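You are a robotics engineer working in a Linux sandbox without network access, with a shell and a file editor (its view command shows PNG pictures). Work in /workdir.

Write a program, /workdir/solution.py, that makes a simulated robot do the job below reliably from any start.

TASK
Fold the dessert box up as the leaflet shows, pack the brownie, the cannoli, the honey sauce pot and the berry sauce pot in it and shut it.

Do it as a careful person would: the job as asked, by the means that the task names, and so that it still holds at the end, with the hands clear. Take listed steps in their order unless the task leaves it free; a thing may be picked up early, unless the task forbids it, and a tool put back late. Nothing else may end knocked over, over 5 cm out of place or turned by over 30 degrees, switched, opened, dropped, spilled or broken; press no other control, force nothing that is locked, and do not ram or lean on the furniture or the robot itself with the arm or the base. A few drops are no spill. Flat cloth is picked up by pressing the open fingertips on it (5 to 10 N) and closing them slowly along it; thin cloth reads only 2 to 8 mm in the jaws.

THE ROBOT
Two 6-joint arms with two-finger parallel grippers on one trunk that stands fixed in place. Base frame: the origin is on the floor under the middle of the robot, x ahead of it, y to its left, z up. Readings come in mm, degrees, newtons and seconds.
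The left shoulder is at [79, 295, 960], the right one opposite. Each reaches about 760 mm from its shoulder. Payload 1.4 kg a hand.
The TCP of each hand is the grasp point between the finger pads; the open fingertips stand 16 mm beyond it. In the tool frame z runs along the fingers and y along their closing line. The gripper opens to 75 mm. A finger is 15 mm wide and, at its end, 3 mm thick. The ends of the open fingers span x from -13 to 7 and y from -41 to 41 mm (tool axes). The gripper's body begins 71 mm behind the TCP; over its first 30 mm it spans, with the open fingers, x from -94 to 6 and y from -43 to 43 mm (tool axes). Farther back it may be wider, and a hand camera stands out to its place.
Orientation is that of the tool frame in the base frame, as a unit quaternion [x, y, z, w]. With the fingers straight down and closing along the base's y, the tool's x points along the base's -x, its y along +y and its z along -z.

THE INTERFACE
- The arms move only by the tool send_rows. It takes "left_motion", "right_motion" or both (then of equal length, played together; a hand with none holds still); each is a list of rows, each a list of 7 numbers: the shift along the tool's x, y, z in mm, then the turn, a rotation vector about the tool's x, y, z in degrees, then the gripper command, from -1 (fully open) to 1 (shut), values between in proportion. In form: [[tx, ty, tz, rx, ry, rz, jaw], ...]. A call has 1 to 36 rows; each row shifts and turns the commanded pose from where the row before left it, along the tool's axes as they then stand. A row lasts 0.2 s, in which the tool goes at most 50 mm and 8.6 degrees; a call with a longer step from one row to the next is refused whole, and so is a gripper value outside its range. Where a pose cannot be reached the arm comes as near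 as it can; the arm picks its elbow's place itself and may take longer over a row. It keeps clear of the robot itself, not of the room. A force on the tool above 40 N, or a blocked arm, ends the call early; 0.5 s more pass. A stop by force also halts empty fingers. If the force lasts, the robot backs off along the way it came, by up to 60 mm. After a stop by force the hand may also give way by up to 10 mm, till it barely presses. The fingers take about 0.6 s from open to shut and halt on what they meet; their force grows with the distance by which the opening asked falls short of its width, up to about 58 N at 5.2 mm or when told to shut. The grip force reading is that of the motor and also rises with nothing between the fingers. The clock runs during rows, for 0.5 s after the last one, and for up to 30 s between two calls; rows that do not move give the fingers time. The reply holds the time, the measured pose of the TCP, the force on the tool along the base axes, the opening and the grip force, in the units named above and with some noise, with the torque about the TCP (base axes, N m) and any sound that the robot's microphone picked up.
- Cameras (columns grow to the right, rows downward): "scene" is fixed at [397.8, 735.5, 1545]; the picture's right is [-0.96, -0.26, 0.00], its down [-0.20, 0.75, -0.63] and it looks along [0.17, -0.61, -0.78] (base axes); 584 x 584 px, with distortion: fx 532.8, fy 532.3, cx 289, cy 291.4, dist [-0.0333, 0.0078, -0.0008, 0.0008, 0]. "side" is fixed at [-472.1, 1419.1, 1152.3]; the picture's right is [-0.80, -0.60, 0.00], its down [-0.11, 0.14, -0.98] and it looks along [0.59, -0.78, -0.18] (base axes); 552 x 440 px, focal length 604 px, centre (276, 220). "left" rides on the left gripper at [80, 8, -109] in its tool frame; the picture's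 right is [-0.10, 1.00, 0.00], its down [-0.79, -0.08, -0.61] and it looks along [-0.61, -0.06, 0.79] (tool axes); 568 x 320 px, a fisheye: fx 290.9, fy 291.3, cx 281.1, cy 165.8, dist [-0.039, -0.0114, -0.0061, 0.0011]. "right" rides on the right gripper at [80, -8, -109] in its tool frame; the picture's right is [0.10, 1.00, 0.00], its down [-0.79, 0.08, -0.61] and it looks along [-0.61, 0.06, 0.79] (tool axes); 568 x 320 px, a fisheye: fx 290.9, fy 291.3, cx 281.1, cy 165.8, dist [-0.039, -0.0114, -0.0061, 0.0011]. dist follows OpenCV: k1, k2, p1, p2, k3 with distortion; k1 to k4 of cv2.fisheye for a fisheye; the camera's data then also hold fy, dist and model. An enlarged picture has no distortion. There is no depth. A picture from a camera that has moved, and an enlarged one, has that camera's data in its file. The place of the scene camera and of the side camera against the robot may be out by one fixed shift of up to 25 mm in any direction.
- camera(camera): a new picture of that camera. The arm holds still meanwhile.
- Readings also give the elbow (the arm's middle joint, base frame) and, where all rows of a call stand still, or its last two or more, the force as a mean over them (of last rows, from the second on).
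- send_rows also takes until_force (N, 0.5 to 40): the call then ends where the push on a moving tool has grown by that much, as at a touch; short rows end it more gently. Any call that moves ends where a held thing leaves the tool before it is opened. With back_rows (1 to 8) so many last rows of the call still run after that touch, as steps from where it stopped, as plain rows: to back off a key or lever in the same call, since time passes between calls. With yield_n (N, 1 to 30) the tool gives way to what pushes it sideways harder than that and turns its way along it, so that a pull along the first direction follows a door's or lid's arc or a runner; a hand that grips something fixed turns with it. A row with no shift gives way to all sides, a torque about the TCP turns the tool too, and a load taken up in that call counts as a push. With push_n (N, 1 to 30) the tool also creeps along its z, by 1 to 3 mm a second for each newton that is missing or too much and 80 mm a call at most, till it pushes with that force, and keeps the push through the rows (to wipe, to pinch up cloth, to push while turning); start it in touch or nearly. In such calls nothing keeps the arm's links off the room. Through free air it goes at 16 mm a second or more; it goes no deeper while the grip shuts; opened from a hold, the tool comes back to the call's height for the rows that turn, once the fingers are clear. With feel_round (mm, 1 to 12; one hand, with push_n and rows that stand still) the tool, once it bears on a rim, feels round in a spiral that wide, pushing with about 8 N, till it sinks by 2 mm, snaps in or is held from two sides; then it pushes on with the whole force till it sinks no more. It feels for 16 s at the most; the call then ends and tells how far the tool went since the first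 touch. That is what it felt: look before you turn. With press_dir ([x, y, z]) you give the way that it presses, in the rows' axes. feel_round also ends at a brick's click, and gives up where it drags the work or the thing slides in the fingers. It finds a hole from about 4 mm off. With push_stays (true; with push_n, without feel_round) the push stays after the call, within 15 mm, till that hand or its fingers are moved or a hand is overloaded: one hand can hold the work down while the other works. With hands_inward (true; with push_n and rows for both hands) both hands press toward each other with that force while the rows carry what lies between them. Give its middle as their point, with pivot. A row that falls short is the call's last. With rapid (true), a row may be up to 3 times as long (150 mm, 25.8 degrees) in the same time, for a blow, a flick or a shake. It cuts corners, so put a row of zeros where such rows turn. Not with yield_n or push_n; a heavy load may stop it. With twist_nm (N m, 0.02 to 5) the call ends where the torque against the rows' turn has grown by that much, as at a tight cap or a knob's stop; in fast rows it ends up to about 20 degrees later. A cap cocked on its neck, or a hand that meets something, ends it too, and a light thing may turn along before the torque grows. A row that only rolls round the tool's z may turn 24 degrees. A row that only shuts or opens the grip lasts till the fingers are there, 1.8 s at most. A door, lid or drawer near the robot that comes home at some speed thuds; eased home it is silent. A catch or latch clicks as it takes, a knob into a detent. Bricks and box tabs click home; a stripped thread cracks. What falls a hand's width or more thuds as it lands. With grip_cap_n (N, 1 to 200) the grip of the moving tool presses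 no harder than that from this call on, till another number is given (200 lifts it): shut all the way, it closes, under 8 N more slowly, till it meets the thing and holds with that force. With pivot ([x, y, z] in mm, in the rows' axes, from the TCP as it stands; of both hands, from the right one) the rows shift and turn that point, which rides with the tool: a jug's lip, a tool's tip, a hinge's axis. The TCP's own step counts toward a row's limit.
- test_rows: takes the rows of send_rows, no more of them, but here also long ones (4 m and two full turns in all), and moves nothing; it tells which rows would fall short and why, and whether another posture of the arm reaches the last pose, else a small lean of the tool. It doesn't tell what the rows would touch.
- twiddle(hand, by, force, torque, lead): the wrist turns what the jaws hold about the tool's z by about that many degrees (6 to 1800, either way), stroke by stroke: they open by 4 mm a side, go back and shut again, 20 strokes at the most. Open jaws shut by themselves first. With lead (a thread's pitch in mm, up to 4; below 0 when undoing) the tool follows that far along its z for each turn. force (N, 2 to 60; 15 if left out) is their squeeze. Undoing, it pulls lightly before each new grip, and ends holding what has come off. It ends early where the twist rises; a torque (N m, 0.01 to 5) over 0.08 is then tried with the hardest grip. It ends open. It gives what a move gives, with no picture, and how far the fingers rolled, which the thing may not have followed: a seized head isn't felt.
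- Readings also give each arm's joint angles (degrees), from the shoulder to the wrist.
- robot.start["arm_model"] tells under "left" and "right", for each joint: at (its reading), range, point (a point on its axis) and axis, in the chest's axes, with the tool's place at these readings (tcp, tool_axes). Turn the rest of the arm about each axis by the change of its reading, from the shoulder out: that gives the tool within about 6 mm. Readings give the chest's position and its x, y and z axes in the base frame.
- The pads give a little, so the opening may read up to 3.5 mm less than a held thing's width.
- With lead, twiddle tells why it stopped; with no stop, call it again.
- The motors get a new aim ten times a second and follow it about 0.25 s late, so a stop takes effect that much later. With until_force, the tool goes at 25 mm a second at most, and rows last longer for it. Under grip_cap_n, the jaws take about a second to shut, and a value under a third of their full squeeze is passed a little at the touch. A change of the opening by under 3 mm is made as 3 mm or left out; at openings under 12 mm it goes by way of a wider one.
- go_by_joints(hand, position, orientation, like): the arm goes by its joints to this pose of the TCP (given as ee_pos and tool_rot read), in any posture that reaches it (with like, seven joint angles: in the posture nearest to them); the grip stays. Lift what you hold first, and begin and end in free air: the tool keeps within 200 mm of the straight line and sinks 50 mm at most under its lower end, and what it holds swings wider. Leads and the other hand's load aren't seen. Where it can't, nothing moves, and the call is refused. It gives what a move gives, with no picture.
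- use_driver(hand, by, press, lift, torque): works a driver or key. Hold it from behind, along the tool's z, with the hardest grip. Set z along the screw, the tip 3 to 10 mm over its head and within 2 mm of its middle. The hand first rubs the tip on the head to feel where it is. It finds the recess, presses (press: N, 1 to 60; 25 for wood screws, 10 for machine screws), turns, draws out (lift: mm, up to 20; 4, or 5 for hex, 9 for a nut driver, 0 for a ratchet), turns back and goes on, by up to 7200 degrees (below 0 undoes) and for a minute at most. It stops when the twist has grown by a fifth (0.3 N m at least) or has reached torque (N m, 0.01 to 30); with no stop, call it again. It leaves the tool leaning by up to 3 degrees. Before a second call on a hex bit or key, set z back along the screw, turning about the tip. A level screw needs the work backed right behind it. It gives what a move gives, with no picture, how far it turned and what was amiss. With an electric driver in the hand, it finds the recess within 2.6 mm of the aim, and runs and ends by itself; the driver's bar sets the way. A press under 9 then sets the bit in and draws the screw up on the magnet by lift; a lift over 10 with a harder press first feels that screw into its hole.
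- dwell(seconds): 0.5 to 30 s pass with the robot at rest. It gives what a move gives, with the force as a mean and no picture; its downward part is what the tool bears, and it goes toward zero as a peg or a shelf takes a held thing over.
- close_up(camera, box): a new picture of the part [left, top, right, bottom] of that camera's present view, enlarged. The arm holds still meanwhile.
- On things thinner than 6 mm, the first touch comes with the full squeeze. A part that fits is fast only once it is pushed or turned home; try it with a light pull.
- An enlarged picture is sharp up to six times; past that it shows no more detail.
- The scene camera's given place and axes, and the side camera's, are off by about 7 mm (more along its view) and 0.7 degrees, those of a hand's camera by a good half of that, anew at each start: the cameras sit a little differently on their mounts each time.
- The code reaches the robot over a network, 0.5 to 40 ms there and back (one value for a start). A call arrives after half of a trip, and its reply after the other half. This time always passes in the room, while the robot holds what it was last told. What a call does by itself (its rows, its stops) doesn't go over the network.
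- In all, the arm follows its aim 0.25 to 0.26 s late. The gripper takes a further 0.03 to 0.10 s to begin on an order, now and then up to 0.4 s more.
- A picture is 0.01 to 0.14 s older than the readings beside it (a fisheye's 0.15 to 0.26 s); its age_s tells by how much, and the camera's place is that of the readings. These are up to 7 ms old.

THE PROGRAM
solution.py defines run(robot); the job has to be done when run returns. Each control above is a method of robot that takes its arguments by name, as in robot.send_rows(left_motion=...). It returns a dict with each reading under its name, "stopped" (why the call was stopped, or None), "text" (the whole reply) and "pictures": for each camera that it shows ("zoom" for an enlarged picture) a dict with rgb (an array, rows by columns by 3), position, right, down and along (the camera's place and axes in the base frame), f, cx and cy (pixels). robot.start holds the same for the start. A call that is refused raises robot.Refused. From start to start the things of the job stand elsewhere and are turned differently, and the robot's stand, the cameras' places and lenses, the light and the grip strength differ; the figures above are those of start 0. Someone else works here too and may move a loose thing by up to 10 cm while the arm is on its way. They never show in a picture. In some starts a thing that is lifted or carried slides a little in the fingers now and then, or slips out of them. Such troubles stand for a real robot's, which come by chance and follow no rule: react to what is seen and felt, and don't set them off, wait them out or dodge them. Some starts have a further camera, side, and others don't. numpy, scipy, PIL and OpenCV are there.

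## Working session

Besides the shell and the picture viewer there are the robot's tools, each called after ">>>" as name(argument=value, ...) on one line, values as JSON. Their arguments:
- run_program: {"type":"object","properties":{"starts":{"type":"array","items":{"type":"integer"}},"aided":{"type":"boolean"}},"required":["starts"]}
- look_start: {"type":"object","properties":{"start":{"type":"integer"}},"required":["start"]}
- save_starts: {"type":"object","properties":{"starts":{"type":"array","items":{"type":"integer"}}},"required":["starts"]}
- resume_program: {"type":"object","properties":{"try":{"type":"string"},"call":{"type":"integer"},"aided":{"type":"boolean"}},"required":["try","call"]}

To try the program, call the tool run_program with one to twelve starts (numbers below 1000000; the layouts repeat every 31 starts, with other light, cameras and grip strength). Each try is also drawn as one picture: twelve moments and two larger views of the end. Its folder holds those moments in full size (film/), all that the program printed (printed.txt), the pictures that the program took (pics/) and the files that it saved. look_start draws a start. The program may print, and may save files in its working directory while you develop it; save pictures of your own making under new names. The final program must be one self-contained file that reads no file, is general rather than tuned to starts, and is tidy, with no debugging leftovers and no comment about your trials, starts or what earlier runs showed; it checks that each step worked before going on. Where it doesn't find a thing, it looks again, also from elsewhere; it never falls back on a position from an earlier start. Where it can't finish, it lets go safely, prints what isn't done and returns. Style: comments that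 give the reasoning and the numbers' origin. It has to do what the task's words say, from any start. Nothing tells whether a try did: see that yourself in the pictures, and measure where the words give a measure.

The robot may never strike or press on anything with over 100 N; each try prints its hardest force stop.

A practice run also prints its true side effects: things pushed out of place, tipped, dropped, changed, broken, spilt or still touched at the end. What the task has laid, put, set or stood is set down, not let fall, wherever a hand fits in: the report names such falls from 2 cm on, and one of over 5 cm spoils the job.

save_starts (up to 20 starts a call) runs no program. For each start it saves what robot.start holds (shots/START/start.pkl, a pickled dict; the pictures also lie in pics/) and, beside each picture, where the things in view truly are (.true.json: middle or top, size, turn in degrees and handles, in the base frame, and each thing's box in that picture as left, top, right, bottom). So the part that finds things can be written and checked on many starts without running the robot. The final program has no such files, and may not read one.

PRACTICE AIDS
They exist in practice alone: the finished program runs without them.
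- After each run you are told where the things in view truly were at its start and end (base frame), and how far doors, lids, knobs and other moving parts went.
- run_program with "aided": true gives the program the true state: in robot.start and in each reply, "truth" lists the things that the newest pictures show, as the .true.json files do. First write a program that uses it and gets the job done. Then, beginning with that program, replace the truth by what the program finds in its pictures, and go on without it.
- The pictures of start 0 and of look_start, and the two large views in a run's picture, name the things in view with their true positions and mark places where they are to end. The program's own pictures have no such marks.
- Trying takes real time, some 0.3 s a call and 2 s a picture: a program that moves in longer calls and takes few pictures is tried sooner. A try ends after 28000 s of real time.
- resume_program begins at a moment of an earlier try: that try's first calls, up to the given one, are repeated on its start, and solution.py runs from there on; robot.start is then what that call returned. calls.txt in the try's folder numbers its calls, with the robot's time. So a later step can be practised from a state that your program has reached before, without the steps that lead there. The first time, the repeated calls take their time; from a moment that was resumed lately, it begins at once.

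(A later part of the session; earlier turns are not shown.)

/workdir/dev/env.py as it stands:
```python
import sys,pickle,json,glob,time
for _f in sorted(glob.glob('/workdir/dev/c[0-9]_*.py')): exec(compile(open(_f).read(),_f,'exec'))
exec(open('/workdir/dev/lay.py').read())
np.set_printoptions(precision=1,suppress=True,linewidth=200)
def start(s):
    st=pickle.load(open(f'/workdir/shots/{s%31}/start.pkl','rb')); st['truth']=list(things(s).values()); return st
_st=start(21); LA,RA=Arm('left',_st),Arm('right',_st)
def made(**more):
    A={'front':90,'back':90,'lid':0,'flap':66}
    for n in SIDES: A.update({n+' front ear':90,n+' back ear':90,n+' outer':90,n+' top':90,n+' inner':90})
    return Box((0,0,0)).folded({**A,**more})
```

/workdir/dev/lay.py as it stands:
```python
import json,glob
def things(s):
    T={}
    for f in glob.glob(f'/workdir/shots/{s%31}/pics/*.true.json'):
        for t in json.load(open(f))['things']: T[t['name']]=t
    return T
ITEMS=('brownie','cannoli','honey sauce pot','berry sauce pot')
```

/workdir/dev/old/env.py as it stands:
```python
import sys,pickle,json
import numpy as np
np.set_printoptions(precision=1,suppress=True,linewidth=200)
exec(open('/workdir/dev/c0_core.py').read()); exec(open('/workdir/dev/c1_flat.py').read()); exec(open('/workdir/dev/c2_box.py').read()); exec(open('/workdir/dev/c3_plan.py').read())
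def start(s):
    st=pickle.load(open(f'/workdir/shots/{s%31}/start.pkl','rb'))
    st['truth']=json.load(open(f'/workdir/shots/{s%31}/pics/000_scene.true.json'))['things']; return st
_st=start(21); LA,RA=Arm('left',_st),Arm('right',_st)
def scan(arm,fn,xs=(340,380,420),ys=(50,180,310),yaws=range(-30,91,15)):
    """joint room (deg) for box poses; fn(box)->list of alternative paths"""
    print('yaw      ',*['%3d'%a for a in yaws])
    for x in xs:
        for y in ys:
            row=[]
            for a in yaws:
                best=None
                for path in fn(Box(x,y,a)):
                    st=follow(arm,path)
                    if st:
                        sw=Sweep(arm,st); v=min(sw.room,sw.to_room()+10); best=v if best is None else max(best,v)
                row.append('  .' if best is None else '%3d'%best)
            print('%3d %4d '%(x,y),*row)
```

```bash
cd /workdir; for s in 21 6 14 19; do echo "== $s"; cut -c1-200 runs/067_start$s/printed.txt | grep -v '^  \[' | head -48; done
```

```text
== 21
# finding the blank
found [374.5 148.2   1.4] T [-12.9  -4.1  -1.6] edge 224.0 ['scene', 'side'] cpu 3
  until box [375. 148.   1.] off [0. 0. 0.]  call 35 t50
# the front wall
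  until box [352. 150.   4.] off [1. 7. 2.] F=89 call 56 t90
# the tuck flap
  site (385,146,50) 17/70 n2
  release box [400. 159.  49.] off [15. 13. -1.] F=51
  until box [399. 160.  49.] off [-1.  1.  0.] tuck=70 call 87 t148
# the back wall
  raise_back box [400. 158.  51.] off [ 1. -2.  2.] B=44 tuck=63
  until box [399. 157.  51.] off [-1. -1.  0.] B=96 lid=2 lbe=-36 rbe=-36 call 119 t203
# the right wall
  site (495,255,-22) 12/92 n32
  release box [492. 249. -22.] off [-3. -6.  0.] F=52 B=82
  arrange box [503. 249. -22.] off [ 8. -6.  0.] 
  until box [503. 249. -22.] off [0. 0. 0.] B=83 rfe=84 call 149 t268
  until box [503. 249. -22.] off [0. 0. 0.] B=81 rbe=77 call 158 t285
  until box [510. 247. -21.] off [3. 1. 0.] rO=2 rT=17 rI=-1 call 173 t306
  until box [515. 241. -21.] off [ 3.  1. -0.] rfe=67 rO=4 rT=18 rI=-1 call 188 t326
  until box [519. 236. -21.] off [ 2.  1. -0.] rO=4 rT=19 rI=-0 call 203 t347
  until box [522. 231. -21.] off [ 2.  1. -0.] rO=4 rT=18 rI=-0 call 218 t368
trying again: it did not take in 4 tries
  until box [522. 231. -21.] off [0. 0. 0.] rO=4 rT=18 rI=-0 call 222 t369
  until box [525. 225. -21.] off [ 2.  1. -0.] rO=4 rT=19 rI=-0 call 237 t390
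  until box [528. 219. -21.] off [ 3.  1. -0.] rO=4 rT=19 rI=0 call 252 t411
  until box [530. 214. -21.] off [ 2.  2. -0.] rO=4 rT=19 rI=-0 call 267 t432
  until box [533. 209. -21.] off [ 3.  1. -0.] rO=4 rT=19 rI=-0 call 282 t452
trying again: it did not take in 4 tries
  until box [533. 209. -21.] off [0. 0. 0.] rO=4 rT=19 rI=-0 call 286 t454
  until box [535. 204. -21.] off [ 2.  2. -0.] rO=4 rT=19 rI=-0 call 301 t475
  until box [537. 200. -21.] off [ 2.  2. -0.] rO=4 rT=19 rI=-0 call 316 t496
  until box [539. 196. -21.] off [ 1.  1. -0.] rO=4 rT=19 rI=-0 call 331 t518
  until box [539. 192. -21.] off [ 1.  1. -0.] rO=4 rT=19 rI=-0 call 346 t538
trying again: it did not take in 4 tries
  until box [539. 192. -21.] off [0. 0. 0.] rO=4 rT=19 rI=-0 call 350 t540
  until box [539. 188. -21.] off [ 1.  2. -0.] rO=4 rT=19 rI=-0 call 365 t561
  until box [541. 184. -21.] off [ 0.  2. -0.] rO=4 rT=19 rI=0 call 380 t582
  until box [541. 180. -21.] off [ 1.  1. -0.] rO=4 rT=19 rI=-0 call 395 t603
  until box [541. 176. -21.] off [ 2.  2. -0.] rO=4 rT=19 rI=-0 call 410 t625
trying again: it did not take in 4 tries
  until box [541. 176. -21.] off [0. 0. 0.] rO=4 rT=19 rI=-0 call 414 t626
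STOPPED it did not take in 4 tries
  release box [539. 177. -21.] off [-2.  1.  0.] F=52
== 6
# finding the blank
found [365.9 283.7 -19.9] T [-13.7  -5.3   0.1] edge 224.0 ['scene', 'side'] cpu 3
  until box [366. 284. -20.] off [ 0.  0. -0.]  call 35 t48
# the front wall
  !! 51 curl stopped in row 8 (left hand): the force on the tool passed its limit at 40 N (the readings are from after the 
trying again: stopped in row 8 (left hand): the force on the tool passed its limit at 40 N (the readings are from after the stop); the commanded pose is now the measured one
  until box [353. 290. -20.] off [-13.   6.   0.] F=32 call 58 t92
  until box [328. 301. -19.] off [-9.  3. -0.] F=90 call 75 t120
# the tuck flap
  site (385,166,62) 16/28 n3
  release box [370. 240.  21.] off [14.  6. -0.] F=63
  release box [388. 178.  61.] off [ 3. 12. -1.] F=63
  until box [387. 178.  61.] off [-1. -0.  0.] tuck=45 call 117 t192
  until box [388. 180.  61.] off [1. 2. 0.] tuck=68 call 137 t229
# the back wall
  raise_back box [388. 179.  61.] off [ 0. -1.  0.] B=43 tuck=64
  until box [387. 179.  61.] off [-1. -0.  0.] B=92 lid=-0 lbe=-24 rbe=-24 call 169 t284
# the right wall
  site (405,315,-4) 18/110 n26
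  release box [389. 307.  -4.] off [-16.  -8.   0.] F=63 B=82
  arrange box [396. 314.  -4.] off [-9. -1.  0.] 
  until box [396. 314.  -4.] off [0. 0. 0.] B=82 rfe=84 call 199 t340
  until box [396. 314.  -4.] off [0. 0. 0.] B=79 rbe=35 call 208 t356
  until box [396. 314.  -4.] off [0. 0. 0.] B=78 rbe=35 call 217 t370
  until box [396. 314.  -4.] off [0. 0. 0.] B=78 rbe=34 call 226 t384
  until box [396. 314.  -4.] off [0. 0. 0.] B=78 rbe=12 call 235 t397
trying again: it did not take in 4 tries
  until box [396. 314.  -4.] off [0. 0. 0.] rbe=31 rO=0 rT=-0 rI=0 call 240 t401
  until box [395. 314.  -4.] off [-1. -0.  0.] B=78 rbe=79 call 249 t414
  until box [394. 316.  -3.] off [-2.  4.  0.] rO=0 rT=7 rI=-1 call 264 t435
  until box [392. 316.  -2.] off [-2.  3.  0.] rO=0 rT=8 rI=-1 call 279 t456
  until box [390. 317.  -1.] off [-3.  2.  0.] rO=0 rT=8 rI=-1 call 294 t476
  until box [387. 318.   0.] off [-3.  2.  0.] rO=0 rT=8 rI=-1 call 309 t496
trying again: it did not take in 4 tries
  until box [387. 318.   0.] off [0. 0. 0.] rO=0 rT=8 rI=-1 call 313 t498
  until box [385. 319.   1.] off [-2.  3.  1.] rO=-0 rT=9 rI=-1 call 328 t518
  until box [384. 319.   1.] off [-3.  2. -0.] rO=-0 rT=9 rI=-1 call 343 t539
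  until box [383. 320.   2.] off [-3.  3.  0.] rO=0 rT=9 rI=-1 call 358 t559
  until box [381. 321.   3.] off [-3.  3.  1.] rO=0 rT=9 rI=-1 call 373 t580
trying again: it did not take in 4 tries
  until box [381. 321.   3.] off [0. 0. 0.] rO=0 rT=9 rI=-1 call 377 t581
  until box [380. 321.   4.] off [-3.  2.  1.] rO=0 rT=9 rI=-1 call 392 t602
  until box [378. 321.   4.] off [-3.  2. -0.] rO=0 rT=9 rI=-1 call 407 t622
  until box [376. 320.   5.] off [-4.  2.  0.] rO=0 rT=9 rI=-1 call 422 t642
  until box [374. 320.   6.] off [-4.  2.  1.] rO=-0 rT=9 rI=-1 call 437 t662
trying again: it did not take in 4 tries
  until box [374. 320.   6.] off [0. 0. 0.] rO=-0 rT=9 rI=-1 call 441 t664
STOPPED it did not take in 4 tries
== 14
# finding the blank
trying again: the right arm is not calibrated
trying again: the right arm is not calibrated
trying again: the right arm is not calibrated
found [461.5 192.9   2.1] T [-12.1  -3.9  -0.9] edge 324.0 ['scene', 'side'] cpu 4
  until box [461. 193.   2.] off [ 0.  0. -0.]  call 86 t125
# the front wall
trying again: the front wall has not come up
  until box [488. 196.   1.] off [26.  4. -1.] F=47 call 116 t182
# the tuck flap
  site (445,66,62) 13/35 n13
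  release box [454.  73.  61.] off [ 9.  7. -1.] F=48
  until box [456.  79.  60.] off [ 2.  6. -1.] tuck=1 call 142 t236
  until box [457.  88.  59.] off [ 1.  9. -1.] tuck=67 call 165 t280
# the back wall
  !! 168 raise_back stopped in row 6 (right hand): the arm was blocked (hand on something outside); the commanded pose is now the 
trying again: stopped in row 6 (right hand): the arm was blocked (hand on something outside); the commanded pose is now the measured one
  until box [450.  84.  57.] off [-7. -4. -2.] F=37 B=-0 lid=0 lbe=0 rbe=0 call 175 t298
  !! 178 raise_back stopped in row 6 (right hand): the arm was blocked (hand on something outside); the commanded pose is now the 
trying again: stopped in row 6 (right hand): the arm was blocked (hand on something outside); the commanded pose is now the measured one
  until box [450.  84.  57.] off [0. 0. 0.] B=-0 lid=0 lbe=0 rbe=0 call 185 t314
  !! 188 raise_back stopped in row 6 (right hand): the arm was blocked (hand on something outside); the commanded pose is now the 
trying again: stopped in row 6 (right hand): the arm was blocked (hand on something outside); the commanded pose is now the measured one
  until box [449.  85.  57.] off [-1.  1.  0.] B=-0 lid=0 lbe=0 rbe=0 call 195 t330
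  raise_back box [449.  83.  58.] off [-0. -2.  1.] B=42 tuck=65
  until box [449.  82.  58.] off [-0. -1.  0.] B=95 lid=-4 lbe=-35 rbe=-35 call 228 t386
# the right wall
  site (420,215,-10) 15/50 n6
  release box [413. 212. -12.] off [-7. -3. -2.] F=48
  arrange box [422. 211. -11.] off [ 2. -4. -1.] 
  until box [422. 211. -11.] off [0. 0. 0.] B=86 rfe=87 call 262 t442
  until box [422. 211. -11.] off [0. 0. 0.] B=84 rbe=14 call 273 t464
  until box [422. 212. -11.] off [0. 1. 0.] B=83 rbe=24 call 284 t487
  until box [421. 212. -11.] off [-1.  0.  0.] B=83 rbe=8 call 295 t508
  until box [421. 212. -11.] off [0. 0. 0.] B=82 rbe=18 call 306 t530
trying again: it did not take in 4 tries
  until box [421. 212. -11.] off [0. 0. 0.] rO=0 rT=-0 rI=0 call 312 t532
  until box [423. 213. -11.] off [2. 1. 0.] B=81 rbe=10 call 323 t554
  until box [424. 213. -10.] off [1. 1. 1.] B=82 rbe=10 call 334 t576
  until box [424. 213. -10.] off [0. 0. 0.] B=81 rbe=5 call 345 t597
  until box [424. 213. -10.] off [0. 0. 0.] B=81 rbe=6 call 356 t618
trying again: it did not take in 4 tries
  until box [424. 213. -10.] off [0. 0. 0.] rO=0 rT=-0 rI=0 call 362 t621
  until box [424. 213. -11.] off [ 0.  0. -1.] B=81 rbe=4 call 373 t642
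  until box [424. 213. -11.] off [0. 0. 0.] B=81 rbe=14 call 384 t664
  until box [424. 213. -11.] off [0. 0. 0.] B=81 rbe=11 call 395 t685
  until box [425. 214. -10.] off [1. 1. 1.] B=81 rbe=11 call 406 t707
trying again: it did not take in 4 tries
== 19
# finding the blank
found [406.9  45.6  -6.2] T [-7.9  4.4  0.8] edge 228.0 ['scene', 'side'] cpu 3
  until box [407.  46.  -6.] off [0. 0. 0.]  call 35 t49
# the front wall
  !! 53 curl stopped in row 2 (left hand): the force on the tool passed its limit at 40 N (the readings are from after the 
trying again: stopped in row 2 (left hand): the force on the tool passed its limit at 40 N (the readings are from after the stop); the commanded pose is now the measured one
  until box [400.  48.  -5.] off [-7.  3.  1.] F=29 call 60 t90
  until box [406.  48.  -6.] off [-1.  3. -0.] F=90 call 83 t131
# the tuck flap
  site (385,146,50) 17/72 n2
  release box [390. 152.  50.] off [ 5.  6. -0.] F=62
  until box [392. 154.  50.] off [2. 2. 0.] tuck=45 call 114 t187
  until box [392. 161.  50.] off [-0.  7.  0.] tuck=68 call 134 t223
# the back wall
  raise_back box [391. 157.  52.] off [-1. -4.  2.] B=44 tuck=61
  until box [390. 155.  52.] off [-1. -2.  0.] B=98 lid=0 lbe=-40 rbe=-40 call 166 t278
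# the right wall
  site (420,175,-4) 10/112 n47
  release box [419. 173.  -4.] off [-1. -2. -0.] F=62 B=85
  arrange box [423. 167.  -5.] off [ 3. -8. -1.] 
  until box [424. 168.  -4.] off [1. 1. 1.] B=86 rfe=91 call 201 t336
  until box [423. 169.  -4.] off [-1.  1.  0.] B=82 rbe=85 call 212 t358
  until box [425. 168.  -3.] off [ 0. -5.  1.] rO=90 rT=56 rI=2 call 229 t385
  !! 238 roll_side stopped in row 5 (right hand): the arm was blocked; the commanded pose is now the measured one
trying again: stopped in row 5 (right hand): the arm was blocked; the commanded pose is now the measured one
  until box [425. 168.  -5.] off [ 0.  0. -2.] rfe=77 rbe=61 rO=12 rT=63 rI=27 call 246 t410
  arrange box [425. 168.  -5.] off [0. 0. 0.] 
  !! 260 roll_side stopped in row 4 (right hand): the arm was blocked; the commanded pose is now the measured one
trying again: stopped in row 4 (right hand): the arm was blocked; the commanded pose is now the measured one
  until box [424. 164.  -7.] off [-1. -4. -2.] rO=-0 rT=62 rI=26 call 268 t439
  arrange box [424. 163.  -7.] off [ 0. -1.  0.] 
  until box [419. 159. -10.] off [-5. -4. -3.] rO=-1 rT=62 rI=26 call 290 t469
  until box [386. 149. -14.] off [-34.  -9.  -4.] rO=-29 rT=62 rI=27 call 306 t497
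STOPPED it did not take in 4 tries
  release box [387. 146. -14.] off [ 1. -3.  0.] F=62 rfe=73
```

```bash
cd /workdir; export OMP_NUM_THREADS=1; python3 dev/lg.py 67 21 159 172 lr; echo; python3 dev/lg.py 67 19 213 228 lr; echo;  python3 dev/lg.py 67 14 263 268 r
```

```text
159 287 travel:912 L(-72,48,38) e(5,-5,4)/2 f(0,0,-19) F(2,1,17) w2 R(-15,-285,20) e(0,-10,-10)/3 f(0,0,0) F(0,2,-2) w0 
160 289 lift_side:1622 L(-63,44,84) e(5,0,-5)/1 f(0,0,0) F(-7,-5,0) w2 R(-31,-283,30) e(1,-2,0)/0 f(0,0,0) F(1,2,-2) w0 box(521,248,-22) t20 F=70 B=86
161 290 lift_side:1623 L(-62,43,87) e(6,0,-2)/1 f(0,0,0) F(-6,-3,0) w2 R(-31,-232,12) e(1,0,1)/0 f(0,0,0) F(0,-4,4) w0 box(521,248,-22) t21
162 293 lift_side:1624 L(-66,47,37) e(3,-3,3)/2 f(0,0,-19) F(3,3,23) w2 R(-23,-226,27) e(3,-3,-1)/0 f(0,0,1) F(0,-3,-4) w0 box(510,248,-21) F=90 rO=10 rT=8 rI=7
163 294 lift_side:1627 L(-67,46,37) e(3,-3,3)/2 f(0,0,-19) F(2,2,23) w2 R(-18,-213,60) e(-1,-2,-4)/0 f(0,1,1) F(0,-2,-5) w0  rO=17 rT=16 rI=14
164 295 lift_side:1628 L(-67,46,37) e(3,-4,3)/2 f(0,0,-19) F(3,3,22) w2 R(-18,-129,132) e(-1,8,13)/3 f(0,1,0) F(-3,-8,1) w0  rO=2 rT=17
165 296 lift_side:1628 L(-66,46,37) e(3,-3,2)/2 f(0,0,-19) F(3,1,21) w2 R(-21,-81,88) e(-3,-10,-20)/2 f(0,1,-2) F(-3,-8,1) w0  rI=-1
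166 297 lift_side:1628 L(-66,46,37) e(3,-3,2)/2 f(0,0,-19) F(3,1,22) w2 R(-19,-68,66) e(-2,-11,-18)/2 f(0,1,-2) F(-3,-10,1) w0 
167 298 lift_side:1628 L(-67,47,37) e(3,-3,2)/2 f(0,0,-19) F(2,1,21) w2 R(-17,-70,34) e(1,-13,-21)/3 f(0,-1,-2) F(-3,-12,1) w0 box(510,247,-21)
168 302 lift_side:1629 L(-67,47,37) e(3,-4,3)/2 f(0,0,-19) F(4,2,21) w2 R(-17,-70,35) e(1,-14,-21)/3 f(0,-1,-2) F(-2,-10,2) w0 
169 304 lift_side:1630 L(-66,47,37) e(4,-4,3)/2 f(0,0,-19) F(2,3,22) w2 R(-19,-205,148) e(-1,-3,-2)/1 f(0,0,0) F(2,6,0) w0  lbe=-27

213 362 travel:912 L(-67,42,36) e(4,1,1)/2 f(0,0,-19) F(2,0,13) w2 R(-21,-279,21) e(-6,-4,-9)/1 f(0,0,0) F(1,0,4) w0 
214 364 lift_side:1622 L(-62,39,87) e(3,4,-3)/1 f(0,0,0) F(0,1,-2) w2 R(-37,-277,25) e(-3,-2,-5)/0 f(0,0,0) F(1,0,3) w0 box(437,169,-3) t20 F=69 B=88
215 365 lift_side:1623 L(-62,39,87) e(1,4,-2)/1 f(0,0,0) F(0,1,-4) w2 R(-36,-227,9) e(-4,-1,-2)/0 f(0,0,0) F(-3,-1,5) w0 box(436,169,-3) t20
216 368 lift_side:1624 L(-64,40,35) e(1,3,0)/0 f(0,0,-19) F(1,1,24) w2 R(-24,-223,26) e(-3,-2,-2)/1 f(0,0,1) F(3,0,-5) w0 box(425,168,-3) F=91 rO=12 rT=7 rI=6 B=90
217 369 lift_side:1627 L(-64,40,35) e(1,3,0)/0 f(0,0,-19) F(0,0,24) w2 R(-22,-199,66) e(-4,4,2)/1 f(0,1,1) F(-2,-2,-5) w0  rO=28 rT=10 rI=9
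218 370 lift_side:1628 L(-64,40,34) e(1,3,0)/0 f(0,0,-19) F(0,-1,24) w2 R(-18,-125,123) e(-1,4,3)/1 f(0,1,0) F(-5,-4,1) w0  rO=75 rT=8 rI=7 rbe=88
219 372 lift_side:1628 L(-64,40,34) e(1,3,0)/0 f(0,0,-19) F(1,-1,24) w2 R(-19,-67,102) e(-3,-4,-6)/0 f(0,1,-1) F(-4,-6,3) w0  rfe=90 rO=90 rT=34 rI=14 rbe=90
220 373 lift_side:1628 L(-63,41,35) e(1,4,0)/0 f(0,0,-19) F(-1,-1,23) w2 R(-19,-53,76) e(-3,-4,-7)/0 f(0,1,-2) F(-5,-6,3) w0  rT=68
221 374 lift_side:1628 L(-63,40,35) e(1,3,0)/0 f(0,0,-19) F(0,-1,24) w2 R(-19,-54,49) e(-3,-5,-6)/1 f(0,-1,-2) F(-4,-6,4) w0  rT=99
222 377 lift_side:1629 L(-63,41,35) e(1,4,0)/0 f(0,0,-19) F(0,0,24) w2 R(-18,-55,48) e(-2,-6,-7)/1 f(0,-1,-2) F(-5,-4,4) w0 
223 379 lift_side:1630 L(-64,40,35) e(1,3,0)/0 f(0,0,-19) F(0,2,26) w2 R(-10,-195,154) e(7,0,4)/1 f(0,0,0) F(5,2,-1) w0  rT=56 rI=2
224 384 travel:912 L(-64,40,35) e(1,3,0)/0 f(0,0,-19) F(1,0,25) w2 R(-28,-130,242) e(0,0,-5)/1 f(0,0,0) F(-5,-6,-5) w0  lbe=-34

263 447 travel:912 R(98,-168,50) e(-6,-6,-10)/3 f(0,0,0) F(1,0,2) w0 
264 448 fold_ear:1610 R(95,-135,18) e(-1,-3,-8)/1 f(0,0,0) F(6,3,-4) w0  rbe=-14
265 451 fold_ear:1611 R(41,-61,46) e(6,18,17)/5 f(2,2,0) F(-2,-7,2) w0  rbe=56
266 456 fold_ear:1612 R(41,-65,43) e(6,14,14)/4 f(2,2,0) F(-3,-7,3) w0 
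267 458 fold_ear:1613 R(55,-156,17) e(4,-11,-11)/3 f(0,0,0) F(4,2,-3) w0 box(421,211,-11) rfe=84 rbe=14
268 463 travel:912 R(0,-139,245) e(2,2,-2)/0 f(0,0,0) F(-1,-3,-1) w0 box(422,211,-11) B=84
```

```bash
cd /workdir; export OMP_NUM_THREADS=1; python3 dev/lg.py 67 21 139 158 r | cut -c1-150;  python3 dev/lg.py 67 21 173 183 r | cut -c1-150; echo; python3 dev/lg.py 67 6 241 260 lr | cut -c1-190
```

```text
141 257 travel:912 R(-114,-177,64) e(-7,-5,-5)/1 f(0,0,0) F(-2,-7,1) w0 box(503,249,-22)
142 258 fold_ear:1610 R(-76,-146,23) e(-2,-3,-3)/0 f(0,0,0) F(-2,-6,1) w0 
143 260 fold_ear:1611 R(-44,-72,35) e(-6,7,4)/2 f(-2,2,0) F(-2,-13,1) w0  rfe=142
144 266 fold_ear:1612 R(-46,-73,35) e(-9,7,4)/2 f(-2,2,0) F(-2,-13,1) w0  rfe=144
145 267 fold_ear:1613 R(-53,-155,20) e(-1,-10,-9)/2 f(0,0,0) F(2,7,-1) w0  rfe=84
149 268 mark:1923 R(-52,-150,22) e(0,-5,-7)/0 f(0,0,0) F(2,7,-2) w0 
150 273 travel:912 R(101,-167,47) e(-5,-5,-9)/1 f(0,0,0) F(-6,-6,2) w0 
151 274 fold_ear:1610 R(102,-141,11) e(5,-9,-13)/2 f(0,0,0) F(7,4,-3) w0  rbe=-27
152 276 fold_ear:1611 R(38,-69,37) e(1,10,6)/3 f(2,2,0) F(-4,-14,1) w0  rbe=137
153 282 fold_ear:1612 R(39,-71,35) e(1,8,4)/2 f(2,2,0) F(-3,-13,1) w0 
154 283 fold_ear:1613 R(54,-160,13) e(2,-15,-16)/3 f(0,0,0) F(4,5,-4) w0  rfe=77 rbe=77
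158 285 mark:1923 R(53,-152,20) e(1,-7,-9)/1 f(0,0,0) F(3,6,-3) w0 
173 306 mark:1923 R(-21,-207,145) e(-3,-5,-5)/1 f(0,0,0) F(3,6,0) w0 box(510,247,-21)
174 307 travel:912 R(-24,-289,12) e(-9,-14,-18)/4 f(0,0,0) F(0,1,2) w0 
175 310 lift_side:1622 R(-35,-287,22) e(-4,-7,-8)/1 f(0,0,0) F(0,1,4) w0 box(527,245,-21) t20 F=70 rfe=67
176 311 lift_side:1623 R(-32,-231,12) e(-1,0,1)/0 f(0,0,0) F(-2,-4,4) w0 
177 313 lift_side:1624 R(-18,-216,35) e(3,4,7)/1 f(0,0,1) F(0,-1,-3) w0 box(515,241,-21) F=90 rO=6 rT=29 rI=5
178 314 lift_side:1627 R(-13,-209,66) e(3,1,2)/1 f(0,1,1) F(-1,-2,-4) w0  rT=43 rI=10
179 316 lift_side:1628 R(-18,-129,129) e(-1,8,10)/3 f(0,1,0) F(-2,-7,2) w0  rO=4 rT=18 rI=-1
180 317 lift_side:1628 R(-22,-78,90) e(-5,-8,-18)/2 f(0,1,-2) F(-3,-8,0) w0 
181 318 lift_side:1628 R(-20,-70,63) e(-2,-14,-21)/3 f(0,0,-2) F(-3,-10,2) w0 
182 319 lift_side:1628 R(-15,-72,37) e(2,-16,-19)/3 f(0,0,-1) F(-3,-10,1) w0 
183 323 lift_side:1629 R(-15,-73,36) e(2,-17,-19)/3 f(0,0,-1) F(-3,-9,1) w0 

241 402 travel:912 L(-64,33,38) e(-7,-4,4)/0 f(0,0,-19) F(0,-1,15) w2 R(92,-188,56) e(4,-3,-1)/1 f(0,0,0) F(-8,-5,1) w0 
242 404 fold_ear:1610 L(-64,33,38) e(-7,-4,4)/0 f(0,0,-19) F(-1,-1,14) w2 R(69,-149,10) e(-7,-6,-16)/2 f(0,0,0) F(7,5,-5) w0 
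243 406 fold_ear:1611 L(-64,33,39) e(-6,-4,4)/0 f(0,0,-19) F(-1,-2,12) w2 R(44,-59,53) e(4,20,20)/6 f(2,2,0) F(-5,-11,2) w0  rbe=137
244 411 fold_ear:1612 L(-64,33,39) e(-6,-4,4)/0 f(0,0,-19) F(0,-1,13) w2 R(45,-63,53) e(5,16,20)/5 f(2,2,0) F(-6,-11,2) w0 
245 413 fold_ear:1613 L(-63,33,39) e(-6,-4,4)/0 f(0,0,-19) F(-1,-2,14) w2 R(60,-155,17) e(5,-10,-13)/2 f(0,0,0) F(5,6,-4) w0 box(395,314,-4) rfe=67 rbe=79
249 414 mark:1923 L(-63,33,39) e(-6,-4,4)/0 f(0,0,-19) F(-2,-1,13) w2 R(59,-151,21) e(4,-6,-9)/1 f(0,0,0) F(4,7,-3) w0 
250 416 travel:912 L(-63,33,39) e(-6,-4,4)/0 f(0,0,-19) F(-1,0,14) w2 R(-19,-286,17) e(-4,-11,-13)/3 f(0,0,0) F(0,2,3) w0 
251 418 lift_side:1622 L(-57,31,88) e(2,1,-2)/1 f(0,0,0) F(-1,-1,-3) w2 R(-32,-285,25) e(-3,-4,-5)/0 f(0,0,0) F(1,0,2) w0 box(404,320,-3) t21 F=68
252 420 lift_side:1623 L(-57,31,88) e(3,1,-1)/1 f(0,0,0) F(0,0,-3) w2 R(-28,-233,13) e(0,-1,2)/0 f(0,0,0) F(-3,-3,3) w0 
253 422 lift_side:1624 L(-61,32,38) e(1,-3,3)/1 f(0,0,-19) F(0,0,20) w3 R(-17,-228,26) e(0,-4,-1)/0 f(0,0,1) F(-1,-3,-5) w0 box(394,316,-3) rO=7 rT=10 rI=9 F=89
254 423 lift_side:1627 L(-61,32,38) e(1,-3,3)/1 f(0,0,-19) F(-1,0,21) w3 R(-15,-214,61) e(-2,-3,-3)/0 f(0,1,1) F(0,-3,-5) w0  rO=9 rT=29 rI=14
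255 425 lift_side:1628 L(-61,32,38) e(0,-2,3)/1 f(0,0,-19) F(2,0,20) w3 R(-14,-131,131) e(0,6,11)/2 f(0,1,0) F(-4,-6,1) w0  rO=0 rT=7
256 426 lift_side:1628 L(-61,32,38) e(1,-2,3)/1 f(0,0,-19) F(2,0,19) w3 R(-18,-77,93) e(-5,-6,-15)/2 f(0,1,-2) F(-4,-8,0) w0 
257 427 lift_side:1628 L(-61,32,38) e(1,-2,3)/1 f(0,0,-19) F(2,0,20) w3 R(-15,-70,64) e(-2,-12,-19)/2 f(0,0,-2) F(-5,-10,0) w0  rI=-1
258 428 lift_side:1628 L(-61,32,38) e(1,-2,3)/1 f(0,0,-19) F(2,1,20) w3 R(-12,-71,38) e(1,-14,-17)/2 f(0,-1,-2) F(-4,-10,0) w0 
259 431 lift_side:1629 L(-61,32,38) e(1,-2,3)/1 f(0,0,-19) F(3,0,21) w3 R(-12,-74,36) e(0,-16,-20)/3 f(0,-1,-2) F(-5,-9,2) w0 
260 434 lift_side:1630 L(-61,32,38) e(1,-2,3)/1 f(0,0,-19) F(2,2,22) w3 R(-13,-205,148) e(1,-1,-2)/0 f(0,0,0) F(3,5,-1) w0  lbe=-18
```

```bash
cd /workdir; export OMP_NUM_THREADS=1; python3 dev/lg.py 67 21 103 114 l -x | cut -c1-170; echo; python3 dev/lg.py 67 6 153 164 l -x | cut -c1-170; echo;  python3 dev/lg.py 67 19 150 161 l -x| cut -c1-170; for s in 1 24; do cut -c1-150 runs/067_start$s/printed.txt | grep -v '^  \[' | head -30; done
```

```text
103 177 travel:912 L(227,43,204) e(0,3,-9)/0 f(0,0,0) F(-9,6,-4) w75 box(400,158,51)
104 180 raise_back:1568 L(25,52,95) e(-17,12,-6)/4 f(-3,0,-1) F(1,0,4) w75 box(399,157,51) B=113 lid=6
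105 181 raise_back:1569 L(17,55,52) e(-31,15,-8)/7 f(-5,0,-2) F(0,0,5) w75  B=135 lid=4
106 182 raise_back:1569 L(21,52,44) e(-16,12,-6)/4 f(-2,-1,-4) F(3,0,3) w75  rbe=-2 lbe=-2 lid=2
107 183 raise_back:1569 L(18,51,39) e(-9,12,-2)/4 f(0,-1,-5) F(3,1,15) w75  B=140 rbe=-5 lbe=-5
108 184 raise_back:1569 L(15,52,36) e(-3,12,6)/3 f(2,-2,-9) F(4,4,24) w75  B=143 rbe=-11 lbe=-11
109 184 raise_back:1569 L(13,53,33) e(-5,13,3)/3 f(2,-5,-14) F(1,7,26) w75  B=146 rbe=-19 lbe=-19
110 192 raise_back:1570 L(6,54,20) e(-12,14,-10)/4 f(2,-5,-14) F(-1,3,14) w75  B=161 rbe=-72 lbe=-72
111 194 raise_back:1571 L(108,32,133) e(4,-7,3)/2 f(0,0,0) F(0,0,-3) w75  B=96 rbe=-36 tk=65
112 196 let_go:365 L(104,38,133) e(0,-2,2)/0 f(0,0,0) F(-1,-1,-4) w75 
113 199 travel:912 L(-7,141,254) e(2,0,2)/1 f(0,0,0) F(3,-2,2) w75 

153 257 travel:912 L(231,43,201) e(1,3,-9)/0 f(0,0,0) F(-6,5,-5) w75 box(388,179,61) t1
154 261 raise_back:1568 L(25,50,95) e(-16,10,-6)/4 f(-3,0,-1) F(2,1,4) w75 box(388,179,61) B=112 lid=6
155 262 raise_back:1569 L(18,54,50) e(-29,13,-8)/6 f(-5,0,-2) F(1,-1,6) w75  B=134 lid=4
156 263 raise_back:1569 L(18,53,44) e(-17,13,-6)/5 f(-2,0,-3) F(3,-1,8) w75  rbe=-2 B=137 lbe=-2
157 263 raise_back:1569 L(19,52,38) e(-6,12,-3)/3 f(1,-1,-4) F(2,1,14) w75  B=139 lid=2
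158 264 raise_back:1569 L(16,52,34) e(-1,12,6)/3 f(2,-2,-8) F(2,4,24) w75  rbe=-8 B=142 lbe=-8
159 265 raise_back:1569 L(14,52,32) e(-3,12,3)/2 f(2,-4,-13) F(1,6,24) w75  rbe=-16 B=145 lbe=-16
160 272 raise_back:1570 L(9,53,23) e(-8,13,-6)/3 f(2,-4,-13) F(-1,4,16) w75  rbe=-52 B=155 rw=-2 lid=-4 lbe=-52
161 274 raise_back:1571 L(108,35,134) e(5,-5,3)/2 f(0,0,0) F(-2,0,-4) w75  rbe=-24 B=92 lid=-0
162 277 let_go:365 L(104,40,134) e(0,1,3)/0 f(0,0,0) F(0,0,-3) w75 box(387,179,61)
163 279 travel:912 L(6,142,256) e(-1,0,4)/1 f(0,0,0) F(3,-1,2) w75 

150 251 travel:912 L(230,41,208) e(3,1,-4)/0 f(0,0,0) F(-8,6,-5) w75 box(391,157,52)
151 255 raise_back:1568 L(25,53,96) e(-18,13,-5)/4 f(-3,0,-1) F(1,1,4) w75 box(390,155,52) B=113 lid=6
152 256 raise_back:1569 L(17,56,55) e(-33,15,-5)/7 f(-5,0,-2) F(1,1,6) w75  B=136 lbe=-1 lid=4
153 257 raise_back:1569 L(16,54,49) e(-21,14,-3)/6 f(-1,-1,-5) F(1,3,11) w75  B=138 rbe=-4 lbe=-4
154 257 raise_back:1569 L(17,53,42) e(-11,13,0)/4 f(1,-2,-9) F(4,3,20) w75  B=141 rbe=-7 lbe=-7 lid=2
155 258 raise_back:1569 L(13,53,37) e(-6,13,7)/3 f(3,-4,-14) F(4,6,30) w75  B=145 rbe=-16 lbe=-16
156 259 raise_back:1569 L(11,54,35) e(-8,14,5)/4 f(3,-5,-17) F(1,7,31) w75  B=148 rbe=-24 lbe=-24
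157 267 raise_back:1570 L(5,54,23) e(-14,14,-8)/4 f(3,-5,-17) F(-1,4,19) w75  B=162 rbe=-76 lbe=-76 lid=-1
158 269 raise_back:1571 L(111,35,133) e(5,-6,2)/2 f(0,0,0) F(1,-1,-4) w75  B=98 rbe=-40 tk=64
159 272 let_go:365 L(106,40,133) e(1,-1,1)/0 f(0,0,0) F(0,-2,-4) w75  lbe=-40
160 274 travel:912 L(-8,142,257) e(-3,1,4)/1 f(0,0,0) F(2,-3,2) w75  F=56
# finding the blank
trying again: the right arm is not calibrated
found [346.  291.7  13. ] T [-11.   -5.3   0. ] edge 180.0 ['side'] cpu 4
  until box [346. 292.  13.] off [ 0.  0. -0.]  call 52 t74
# the front wall
  !! 66 curl stopped in row 1 (left hand): the force on the tool passed its limit at 40 N (the readings are from after the 
trying again: stopped in row 1 (left hand): the force on the tool passed its limit at 40 N (the readings are from after the stop); the commanded pose 
  until box [340. 289.  12.] off [-6. -3. -1.] F=25 call 73 t107
  until box [329. 278.  11.] off [1. 1. 0.] F=90 call 87 t128
# the tuck flap
  site (370,146,56) 16/22 n4
  release box [374. 156.  56.] off [ 4. 10.  0.] F=62
  until box [377. 162.  56.] off [3. 6. 0.] tuck=70 call 119 t185
# the back wall
  raise_back box [376. 159.  58.] off [-1. -3.  2.] B=49 tuck=66
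  until box [421. 212.  41.] off [ 45.  53. -17.] B=38 lid=92 lbe=-0 rbe=1 rw=-9 call 151 t240
  site (385,146,62) 17/46 n2
  release box [395. 158.  61.] off [10. 12. -1.] F=62
  !! 166 raise_back stopped in row 6 (right hand): the arm was blocked (hand on something outside); the commanded pose is now the 
trying again: stopped in row 6 (right hand): the arm was blocked (hand on something outside); the commanded pose is now the measured one
  until box [394. 161.  61.] off [-1.  3.  0.] B=42 lid=89 lbe=-0 rbe=1 call 173 t275
  !! 176 raise_back stopped in row 6 (right hand): the arm was blocked (hand on something outside); the commanded pose is now the 
trying again: stopped in row 6 (right hand): the arm was blocked (hand on something outside); the commanded pose is now the measured one
  until box [393. 161.  61.] off [-1. -0.  0.] B=42 lid=89 lbe=-0 rbe=1 call 183 t290
  until box [429. 208.  46.] off [ 36.  47. -15.] B=23 lid=93 lbe=-0 rbe=1 call 204 t328
STOPPED it did not take in 4 tries
# finding the blank
trying again: the right arm is not calibrated
found [315.7 208.2 -22.3] T [-0.8 -4.2 -0.3] edge 188.0 ['scene', 'side'] cpu 3
  until box [316. 208. -22.] off [0. 0. 0.]  call 52 t77
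# the front wall
  until box [302. 222. -22.] off [-3.  1.  0.] F=89 call 80 t127
# the tuck flap
  site (370,146,50) 13/62 n3
  release box [352. 190.  12.] off [16.  6. -2.] F=60
  release box [361. 146.  50.] off [-9.  0. -0.] F=60
  until box [363. 145.  50.] off [ 2. -1.  0.] tuck=42 call 123 t206
  until box [364. 147.  50.] off [1. 2. 0.] tuck=66 call 143 t242
# the back wall
  raise_back box [361. 144.  52.] off [-3. -3.  2.] B=43 tuck=64
  until box [350. 124.  59.] off [-11. -20.   7.] B=69 lid=-8 lbe=1 rbe=0 call 175 t299
  !! 184 raise_back stopped in row 1 (left hand): the force on the tool passed its limit at 40 N (the readings are from after the 
trying again: stopped in row 1 (left hand): the force on the tool passed its limit at 40 N (the readings are from after the stop); the commanded pose 
  until box [339. 112.  65.] off [-11. -12.   6.] B=33 lid=61 lbe=1 rbe=0 call 195 t329
  until box [340. 112.  65.] off [ 1. -0.  0.] B=12 lid=69 lbe=1 rbe=0 call 215 t362
trying again: the pinch has missed the tuck flap
  until box [340. 113.  66.] off [0. 1. 1.] B=12 lid=69 lbe=1 rbe=0 call 229 t381
STOPPED it did not take in 4 tries
```

```bash
cd /workdir; export OMP_NUM_THREADS=1; python3 dev/lg.py 67 1 120 146 l -x | cut -c1-150; echo; python3 dev/lg.py 67 24 159 168 lr -x | cut -c1-220; cat runs/067_start1/calls.txt | sed -n 134,138p | cut -c1-200
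```

```text
120 190 travel:912 L(-1,144,257) e(-1,2,4)/0 f(0,0,0) F(2,-2,2) w70 
121 191 raise_back:1550 L(-1,144,257) e(-1,2,4)/0 f(0,0,0) F(1,-1,2) w70 
122 193 raise_back:1552 L(-1,144,257) e(-1,2,4)/0 f(0,0,0) F(2,0,2) w70 
123 195 travel:912 L(226,54,78) e(-2,3,-5)/1 f(0,0,0) F(-4,4,-1) w66 
124 197 raise_back:1556 L(227,42,22) e(-2,2,-2)/0 f(0,0,0) F(0,1,3) w66 
125 198 raise_back:1557 L(253,40,20) e(3,0,-3)/0 f(0,0,0) F(7,-4,1) w2 box(378,164,56) tk=90
126 201 raise_back:1560 L(27,37,199) e(1,-2,-2)/1 f(-2,0,0) F(5,5,-1) w2 box(378,164,56) t2 rO=2 B=90 lid=9 tk=50
127 205 raise_back:1561 L(27,39,199) e(0,-1,-2)/0 f(-2,0,0) F(5,5,0) w2 box(378,163,56) t2
128 207 raise_back:1562 L(177,37,164) e(2,3,-6)/2 f(0,0,0) F(-2,6,-2) w2 box(376,159,58) t2 rO=0 B=49 lid=1 tk=67
129 209 let_go:365 L(120,50,225) e(3,0,2)/0 f(0,0,0) F(1,1,-3) w60 box(376,159,58)
130 211 travel:912 L(15,143,255) e(-1,1,2)/0 f(0,0,0) F(0,-4,2) w60 
135 213 travel:912 L(218,41,214) e(3,1,-8)/0 f(0,0,0) F(-5,4,-5) w75 
136 216 raise_back:1568 L(22,49,96) e(-24,9,-6)/6 f(-3,0,-1) F(-2,0,6) w75 box(374,155,59) B=24 lid=119 tk=75
137 217 raise_back:1569 L(-6,53,55) e(-34,10,-5)/8 f(-5,0,-2) F(-1,0,7) w75 box(385,172,54) B=36 lid=134 tk=71
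138 218 raise_back:1569 L(-7,54,49) e(-24,11,-2)/6 f(-1,-1,-5) F(-2,0,13) w75  B=33 lw=-2 lid=137
139 219 raise_back:1569 L(-8,53,45) e(-14,11,3)/4 f(2,-1,-8) F(-2,2,23) w75  lw=-6 lid=139
140 220 raise_back:1569 L(-10,53,38) e(-8,13,8)/4 f(5,-3,-15) F(-3,6,34) w75  B=30 lw=-10 lid=141 tk=69
141 220 raise_back:1569 L(-10,54,36) e(-8,13,7)/4 f(5,-5,-17) F(-4,8,33) w75  lw=-13
142 228 raise_back:1570 L(-8,52,34) e(-6,12,5)/3 f(5,-5,-17) F(-4,7,31) w75  B=24 lw=-22 lid=145 tk=66
143 230 raise_back:1571 L(25,51,133) e(7,-7,2)/1 f(0,0,0) F(1,-1,-2) w75 box(421,212,41) lw=-9 lid=93 rw=-9 tk=70
144 233 let_go:365 L(19,56,133) e(1,-3,1)/0 f(0,0,0) F(0,-2,-3) w75  B=38
145 235 travel:912 L(-102,131,256) e(1,2,4)/0 f(0,0,0) F(3,-1,3) w75 

159 270 travel:912 L(230,40,204) e(0,0,-6)/0 f(0,0,0) F(-6,4,-3) w75 R(20,-192,3) e(-1,-7,0)/1 f(2,0,-18) F(-3,-1,22) w0 box(361,144,52)
160 274 raise_back:1568 L(32,46,100) e(-9,6,0)/2 f(-3,0,-1) F(2,0,6) w75 R(21,-192,3) e(-1,-8,0)/1 f(2,0,-18) F(-3,-2,22) w0 box(361,143,52) B=110
161 275 raise_back:1569 L(42,39,59) e(-8,-1,3)/2 f(-5,0,-2) F(3,-1,8) w74 R(19,-192,3) e(-1,-8,0)/1 f(2,-1,-18) F(-3,0,22) w0 box(360,142,53) B=117 rw=-1 lid=-9
162 276 raise_back:1569 L(36,41,55) e(-3,0,6)/2 f(-4,0,-5) F(9,1,20) w74 R(20,-191,3) e(-1,-7,0)/2 f(2,-1,-18) F(-3,-1,22) w0 box(360,141,53) B=122 lid=-16
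163 276 raise_back:1569 L(44,38,40) e(13,-2,2)/2 f(-3,-1,-10) F(9,1,14) w74 R(22,-192,3) e(-1,-7,0)/3 f(2,-1,-18) F(-3,-2,22) w0 box(359,140,53) lid=-18
164 277 raise_back:1569 L(50,36,29) e(25,-4,4)/4 f(-4,-1,-13) F(10,2,18) w74 R(21,-192,3) e(0,-7,0)/3 f(2,-1,-18) F(-3,-1,22) w0 box(358,138,54) B=125 lid=-21
165 278 raise_back:1569 L(51,36,27) e(25,-3,2)/5 f(-7,-2,-14) F(13,4,18) w74 R(21,-192,3) e(0,-7,0)/3 f(2,-1,-18) F(-4,-2,22) w0 
166 286 raise_back:1570 L(50,36,27) e(23,-4,2)/5 f(-7,-2,-14) F(11,3,18) w74 R(22,-192,4) e(0,-9,1)/2 f(2,-1,-18) F(-5,-1,23) w0 box(358,137,54) lid=-23
167 288 raise_back:1571 L(132,20,135) e(2,-8,4)/2 f(0,0,0) F(0,-1,-1) w75 R(22,-193,5) e(0,-8,2)/1 f(2,-1,-18) F(-3,-1,22) w0 box(350,124,59) B=80 lid=-7
168 290 let_go:365 L(129,26,134) e(-1,-2,3)/0 f(0,0,0) F(-1,0,-3) w75 R(8,-188,64) e(1,-9,3)/1 f(0,0,0) F(9,-4,1) w0 
134 210.7 s camera
135 212.8 s send_rows
136 216.3 s send_rows
137 217.2 s send_rows
138 218.0 s send_rows
```

```bash
cd /workdir; cat dev/env.py; ls runs/067_start14/pics | head -40 | tr '\n' ' '; cat runs/067_start14/pics/$(ls runs/067_start14/pics | grep json | sed -n 6p); head -24 runs/067_start14/calls.txt | tr '\n' ';'; cat dev/fake.py | head -70
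```

```text
import sys,pickle,json,glob,time
for _f in sorted(glob.glob('/workdir/dev/c[0-9]_*.py')): exec(compile(open(_f).read(),_f,'exec'))
exec(open('/workdir/dev/lay.py').read())
np.set_printoptions(precision=1,suppress=True,linewidth=200)
def start(s):
    st=pickle.load(open(f'/workdir/shots/{s%31}/start.pkl','rb')); st['truth']=list(things(s).values()); return st
_st=start(21); LA,RA=Arm('left',_st),Arm('right',_st)
def made(**more):
    A={'front':90,'back':90,'lid':0,'flap':66}
    for n in SIDES: A.update({n+' front ear':90,n+' back ear':90,n+' outer':90,n+' top':90,n+' inner':90})
    return Box((0,0,0)).folded({**A,**more})
000_left.json 000_left.png 000_right.json 000_right.png 000_scene.json 000_scene.png 000_side.json 000_side.png 001_left.json 001_left.png 002_right.json 002_right.png 004_scene.json 004_scene.png 006_right.json 006_right.png 009_right.json 009_right.png 011_right.json 011_right.png 013_right.json 013_right.png 016_right.json 016_right.png 018_right.json 018_right.png 021_left.json 021_left.png 022_right.json 022_right.png 024_scene.json 024_scene.png 027_right.json 027_right.png 029_right.json 029_right.png 031_right.json 031_right.png 034_right.json 034_right.png {"position": [179.6, -474.8, 1111.0], "right": [-0.0823, 0.9965, 0.011], "down": [0.7923, 0.0587, 0.6074], "along": [0.6046, 0.0587, -0.7943], "f": 290.9, "cx": 281.1, "cy": 165.8, "fy": 291.3, "dist": [-0.039, -0.0114, -0.0061, 0.0011], "model": "fisheye", "age_s": 0.201}1 0.1 s camera;2 0.1 s camera;3 2.3 s send_rows;4 2.3 s camera;5 7.0 s send_rows;6 7.0 s camera;7 10.8 s send_rows;8 10.8 s camera;9 12.6 s send_rows;10 12.6 s camera;11 14.8 s send_rows;12 14.8 s camera;13 20.5 s send_rows;14 20.5 s camera;15 22.5 s send_rows;16 22.5 s camera;17 27.6 s send_rows;18 27.6 s camera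;19 27.6 s camera;20 28.3 s send_rows;21 28.3 s camera;22 33.5 s send_rows;23 33.5 s camera;24 35.5 s send_rows;"""Ideal kinematic stand-in: fake.py [v] starts... ; catches reach and planning errors."""
exec(open('/workdir/dev/env.py').read())
from scipy.spatial.transform import Rotation as Rot
import traceback,os
V='v' in sys.argv
STIFF_REAL=STIFF
class R:
    class Refused(Exception): pass
    def __init__(s,st): s.start=st; s.a={h:Arm(h,st) for h in SIDES}; s.r=dict(st); s.r['text']='time_s'; s.r['stopped']=None; s.n=0
    def send_rows(s,**k):
        s.r=dict(s.r); s.n+=1; s.r['text']=''; fr=sys._getframe(); names=[]
        while fr: names.append(fr.f_code.co_name); fr=fr.f_back
        where=[n for n in names if n not in('send_rows','send','move','swing','push')][:2]
        for h,a in s.a.items():
            rows=k.get(h+'_motion')
            if not rows: continue
            p=np.array(s.r[h+'_ee_pos']); Q=from_quat(s.r[h+'_tool_rot']); n=len(rows); assert n<=36
            for w in rows:
                assert np.linalg.norm(w[:3])<=50 and np.linalg.norm(w[3:6])<=8.6
                p=p+Q@w[:3]; Q=Q@turn(w[3:6]); q=a.solve(p+16*Q[:,2],Q,a.q)
                if q is None: print('  FAKE unreachable',h,where)
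                else: a.q=q
                if where[0]=='travel':
                    sw=Sweep(a,[(a.q,20,NO_FORCE)]); J=s.job; d=(sw.to_box(J.box),sw.to_room(J.table),sw.to_arm(resting(J.other(getattr(J,h))))+10)
                    if min(d)<0 and s.warn!=s.n: s.warn=s.n; print('  FAKE travel',h,where,np.round(d))
            s.r[h+'_ee_pos']=list(p); s.r[h+'_tool_rot']=list(Rot.from_matrix(Q).as_quat()); s.r[h+'_joint angles']=list(np.insert(a.q,2,0)); w=(1-rows[-1][6])*37.5
            if w<1:
                if where[0]=='take': w=2.2 if sys._getframe(3).f_locals['grip'].wall=='front' else 9
                elif where[0]=='curl': w=[55,55,3,3,3][min(4,sys._getframe(3).f_locals.get('count',0))]
                elif 'pack' in names and 'arrange' not in names and h=='right': w=WARES[[f for f in traceback.walk_stack(None) if f[0].f_code.co_name=='pack'][0][0].f_locals['name']].width
                elif s.job.grip and s.job.grip.arm.name==h or 'raise_back' in names or 'raise_front' in names: w=2.2
            s.r[h+'_grip_width']=w
            if 'roll_side' in names and k.get('grip_cap_n')==10: s.r['text']='click click'
        s.r['time_s']+=0.2*n+0.5; return s.r
    warn=0
    def go_by_joints(s,**k): return s.r
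    def dwell(s,seconds): s.r['time_s']+=seconds; return s.r
Arm.missing=lambda s:np.zeros(3)
Arm.pose=lambda s:s.true(s.goal)[:2]
EDGE=[340,190,240,190,240,240,240,290,190,190,190,290,290,290,340,190,290,340,240,240,290,240,340,240,190,240,290,240,290,290,240]
def fake_table(s,box):
    st=start(s); T=things(s); vs=[View(st['pictures'][c]) for c in ('scene','left','right')]; vs=[v for v in vs if fit_camera(v,box)]
    blue=np.any([sort_colours(from_above(v),v.parting)[0] for v in vs],0)
    c,h,br=[np.array(T[k]['centre'][:2]) for k in('cannoli','honey sauce pot','brownie')]; yaw=T['cannoli']['yaw']; u=np.array([-sin(yaw),cos(yaw)]); u*=np.sign(u@(h-c)); mid=c+u*112
    x,y=GRID[...,0],GRID[...,1]; d=GRID[...,:2]-mid; board=(np.abs(d@u)<154)&(np.abs(d@[u[1],-u[0]])<74); e=EDGE[s%31]
    blue=(blue|((x<e+390)&(y>mid[1]-100)&(y<box.p[1]+330))|((x<e+330)&(y>-300))|((x<e+490)&(y>mid[1]+150)&(y<box.p[1]+200)))&~board&(x>=e)
    return Table(blue,box)
class FJ(Job):
    def look_round(s):
        t=things(s.no)['dessert box']; s.box=Box((*t['centre'][:2],t['yaw']+90)); s.move({a:[parked(a)] for a in s.arms},240); s.table=fake_table(s.no,s.box)
    def sense(s,creases=()):
        if s.box.angles['back']>92: s.expect({'back':89})
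    def find(s,name,hand=None):
        t=things(s.no)[name]; return np.array([*t['centre'][:2],752.]),t['yaw']
    def site(s,liked,rate):
        t=time.time(); sc={}
        def r(b):
            v=rate(b); sc[tuple(b.place)]=v[0]
            if V: print('   ',b.place,round(max(v[0],-99)),round(s.table.room_for(b)),'%.1fs'%(time.time()-t))
            return v
        out=Job.site(s,liked,r); v=sc[tuple(out[0])]; room=s.table.room_for(s.box.at(out[0]))
        if V or v<2 or room<10 or np.abs(out[0]-s.box.place).max()>1: s.log.append('%s(%d,%d,%d):%.0f/%.0f n%d'%(s.stepname,*out[0],v,room,len(sc)))
        return out
    def best(s,plan):
        if plan.score<0: s.log.append('[%s %.0f]'%(sys._getframe(1).f_code.co_name,plan.score))
        return Job.best(s,plan)
    def take(s,g): s.log.append(g.arm.name[0].upper()); Job.take(s,g)
    def carry(s,w):
        m=min(map(s.table.room_for,w))
        if m<2: s.log.append('{route %.0f}'%m)
```

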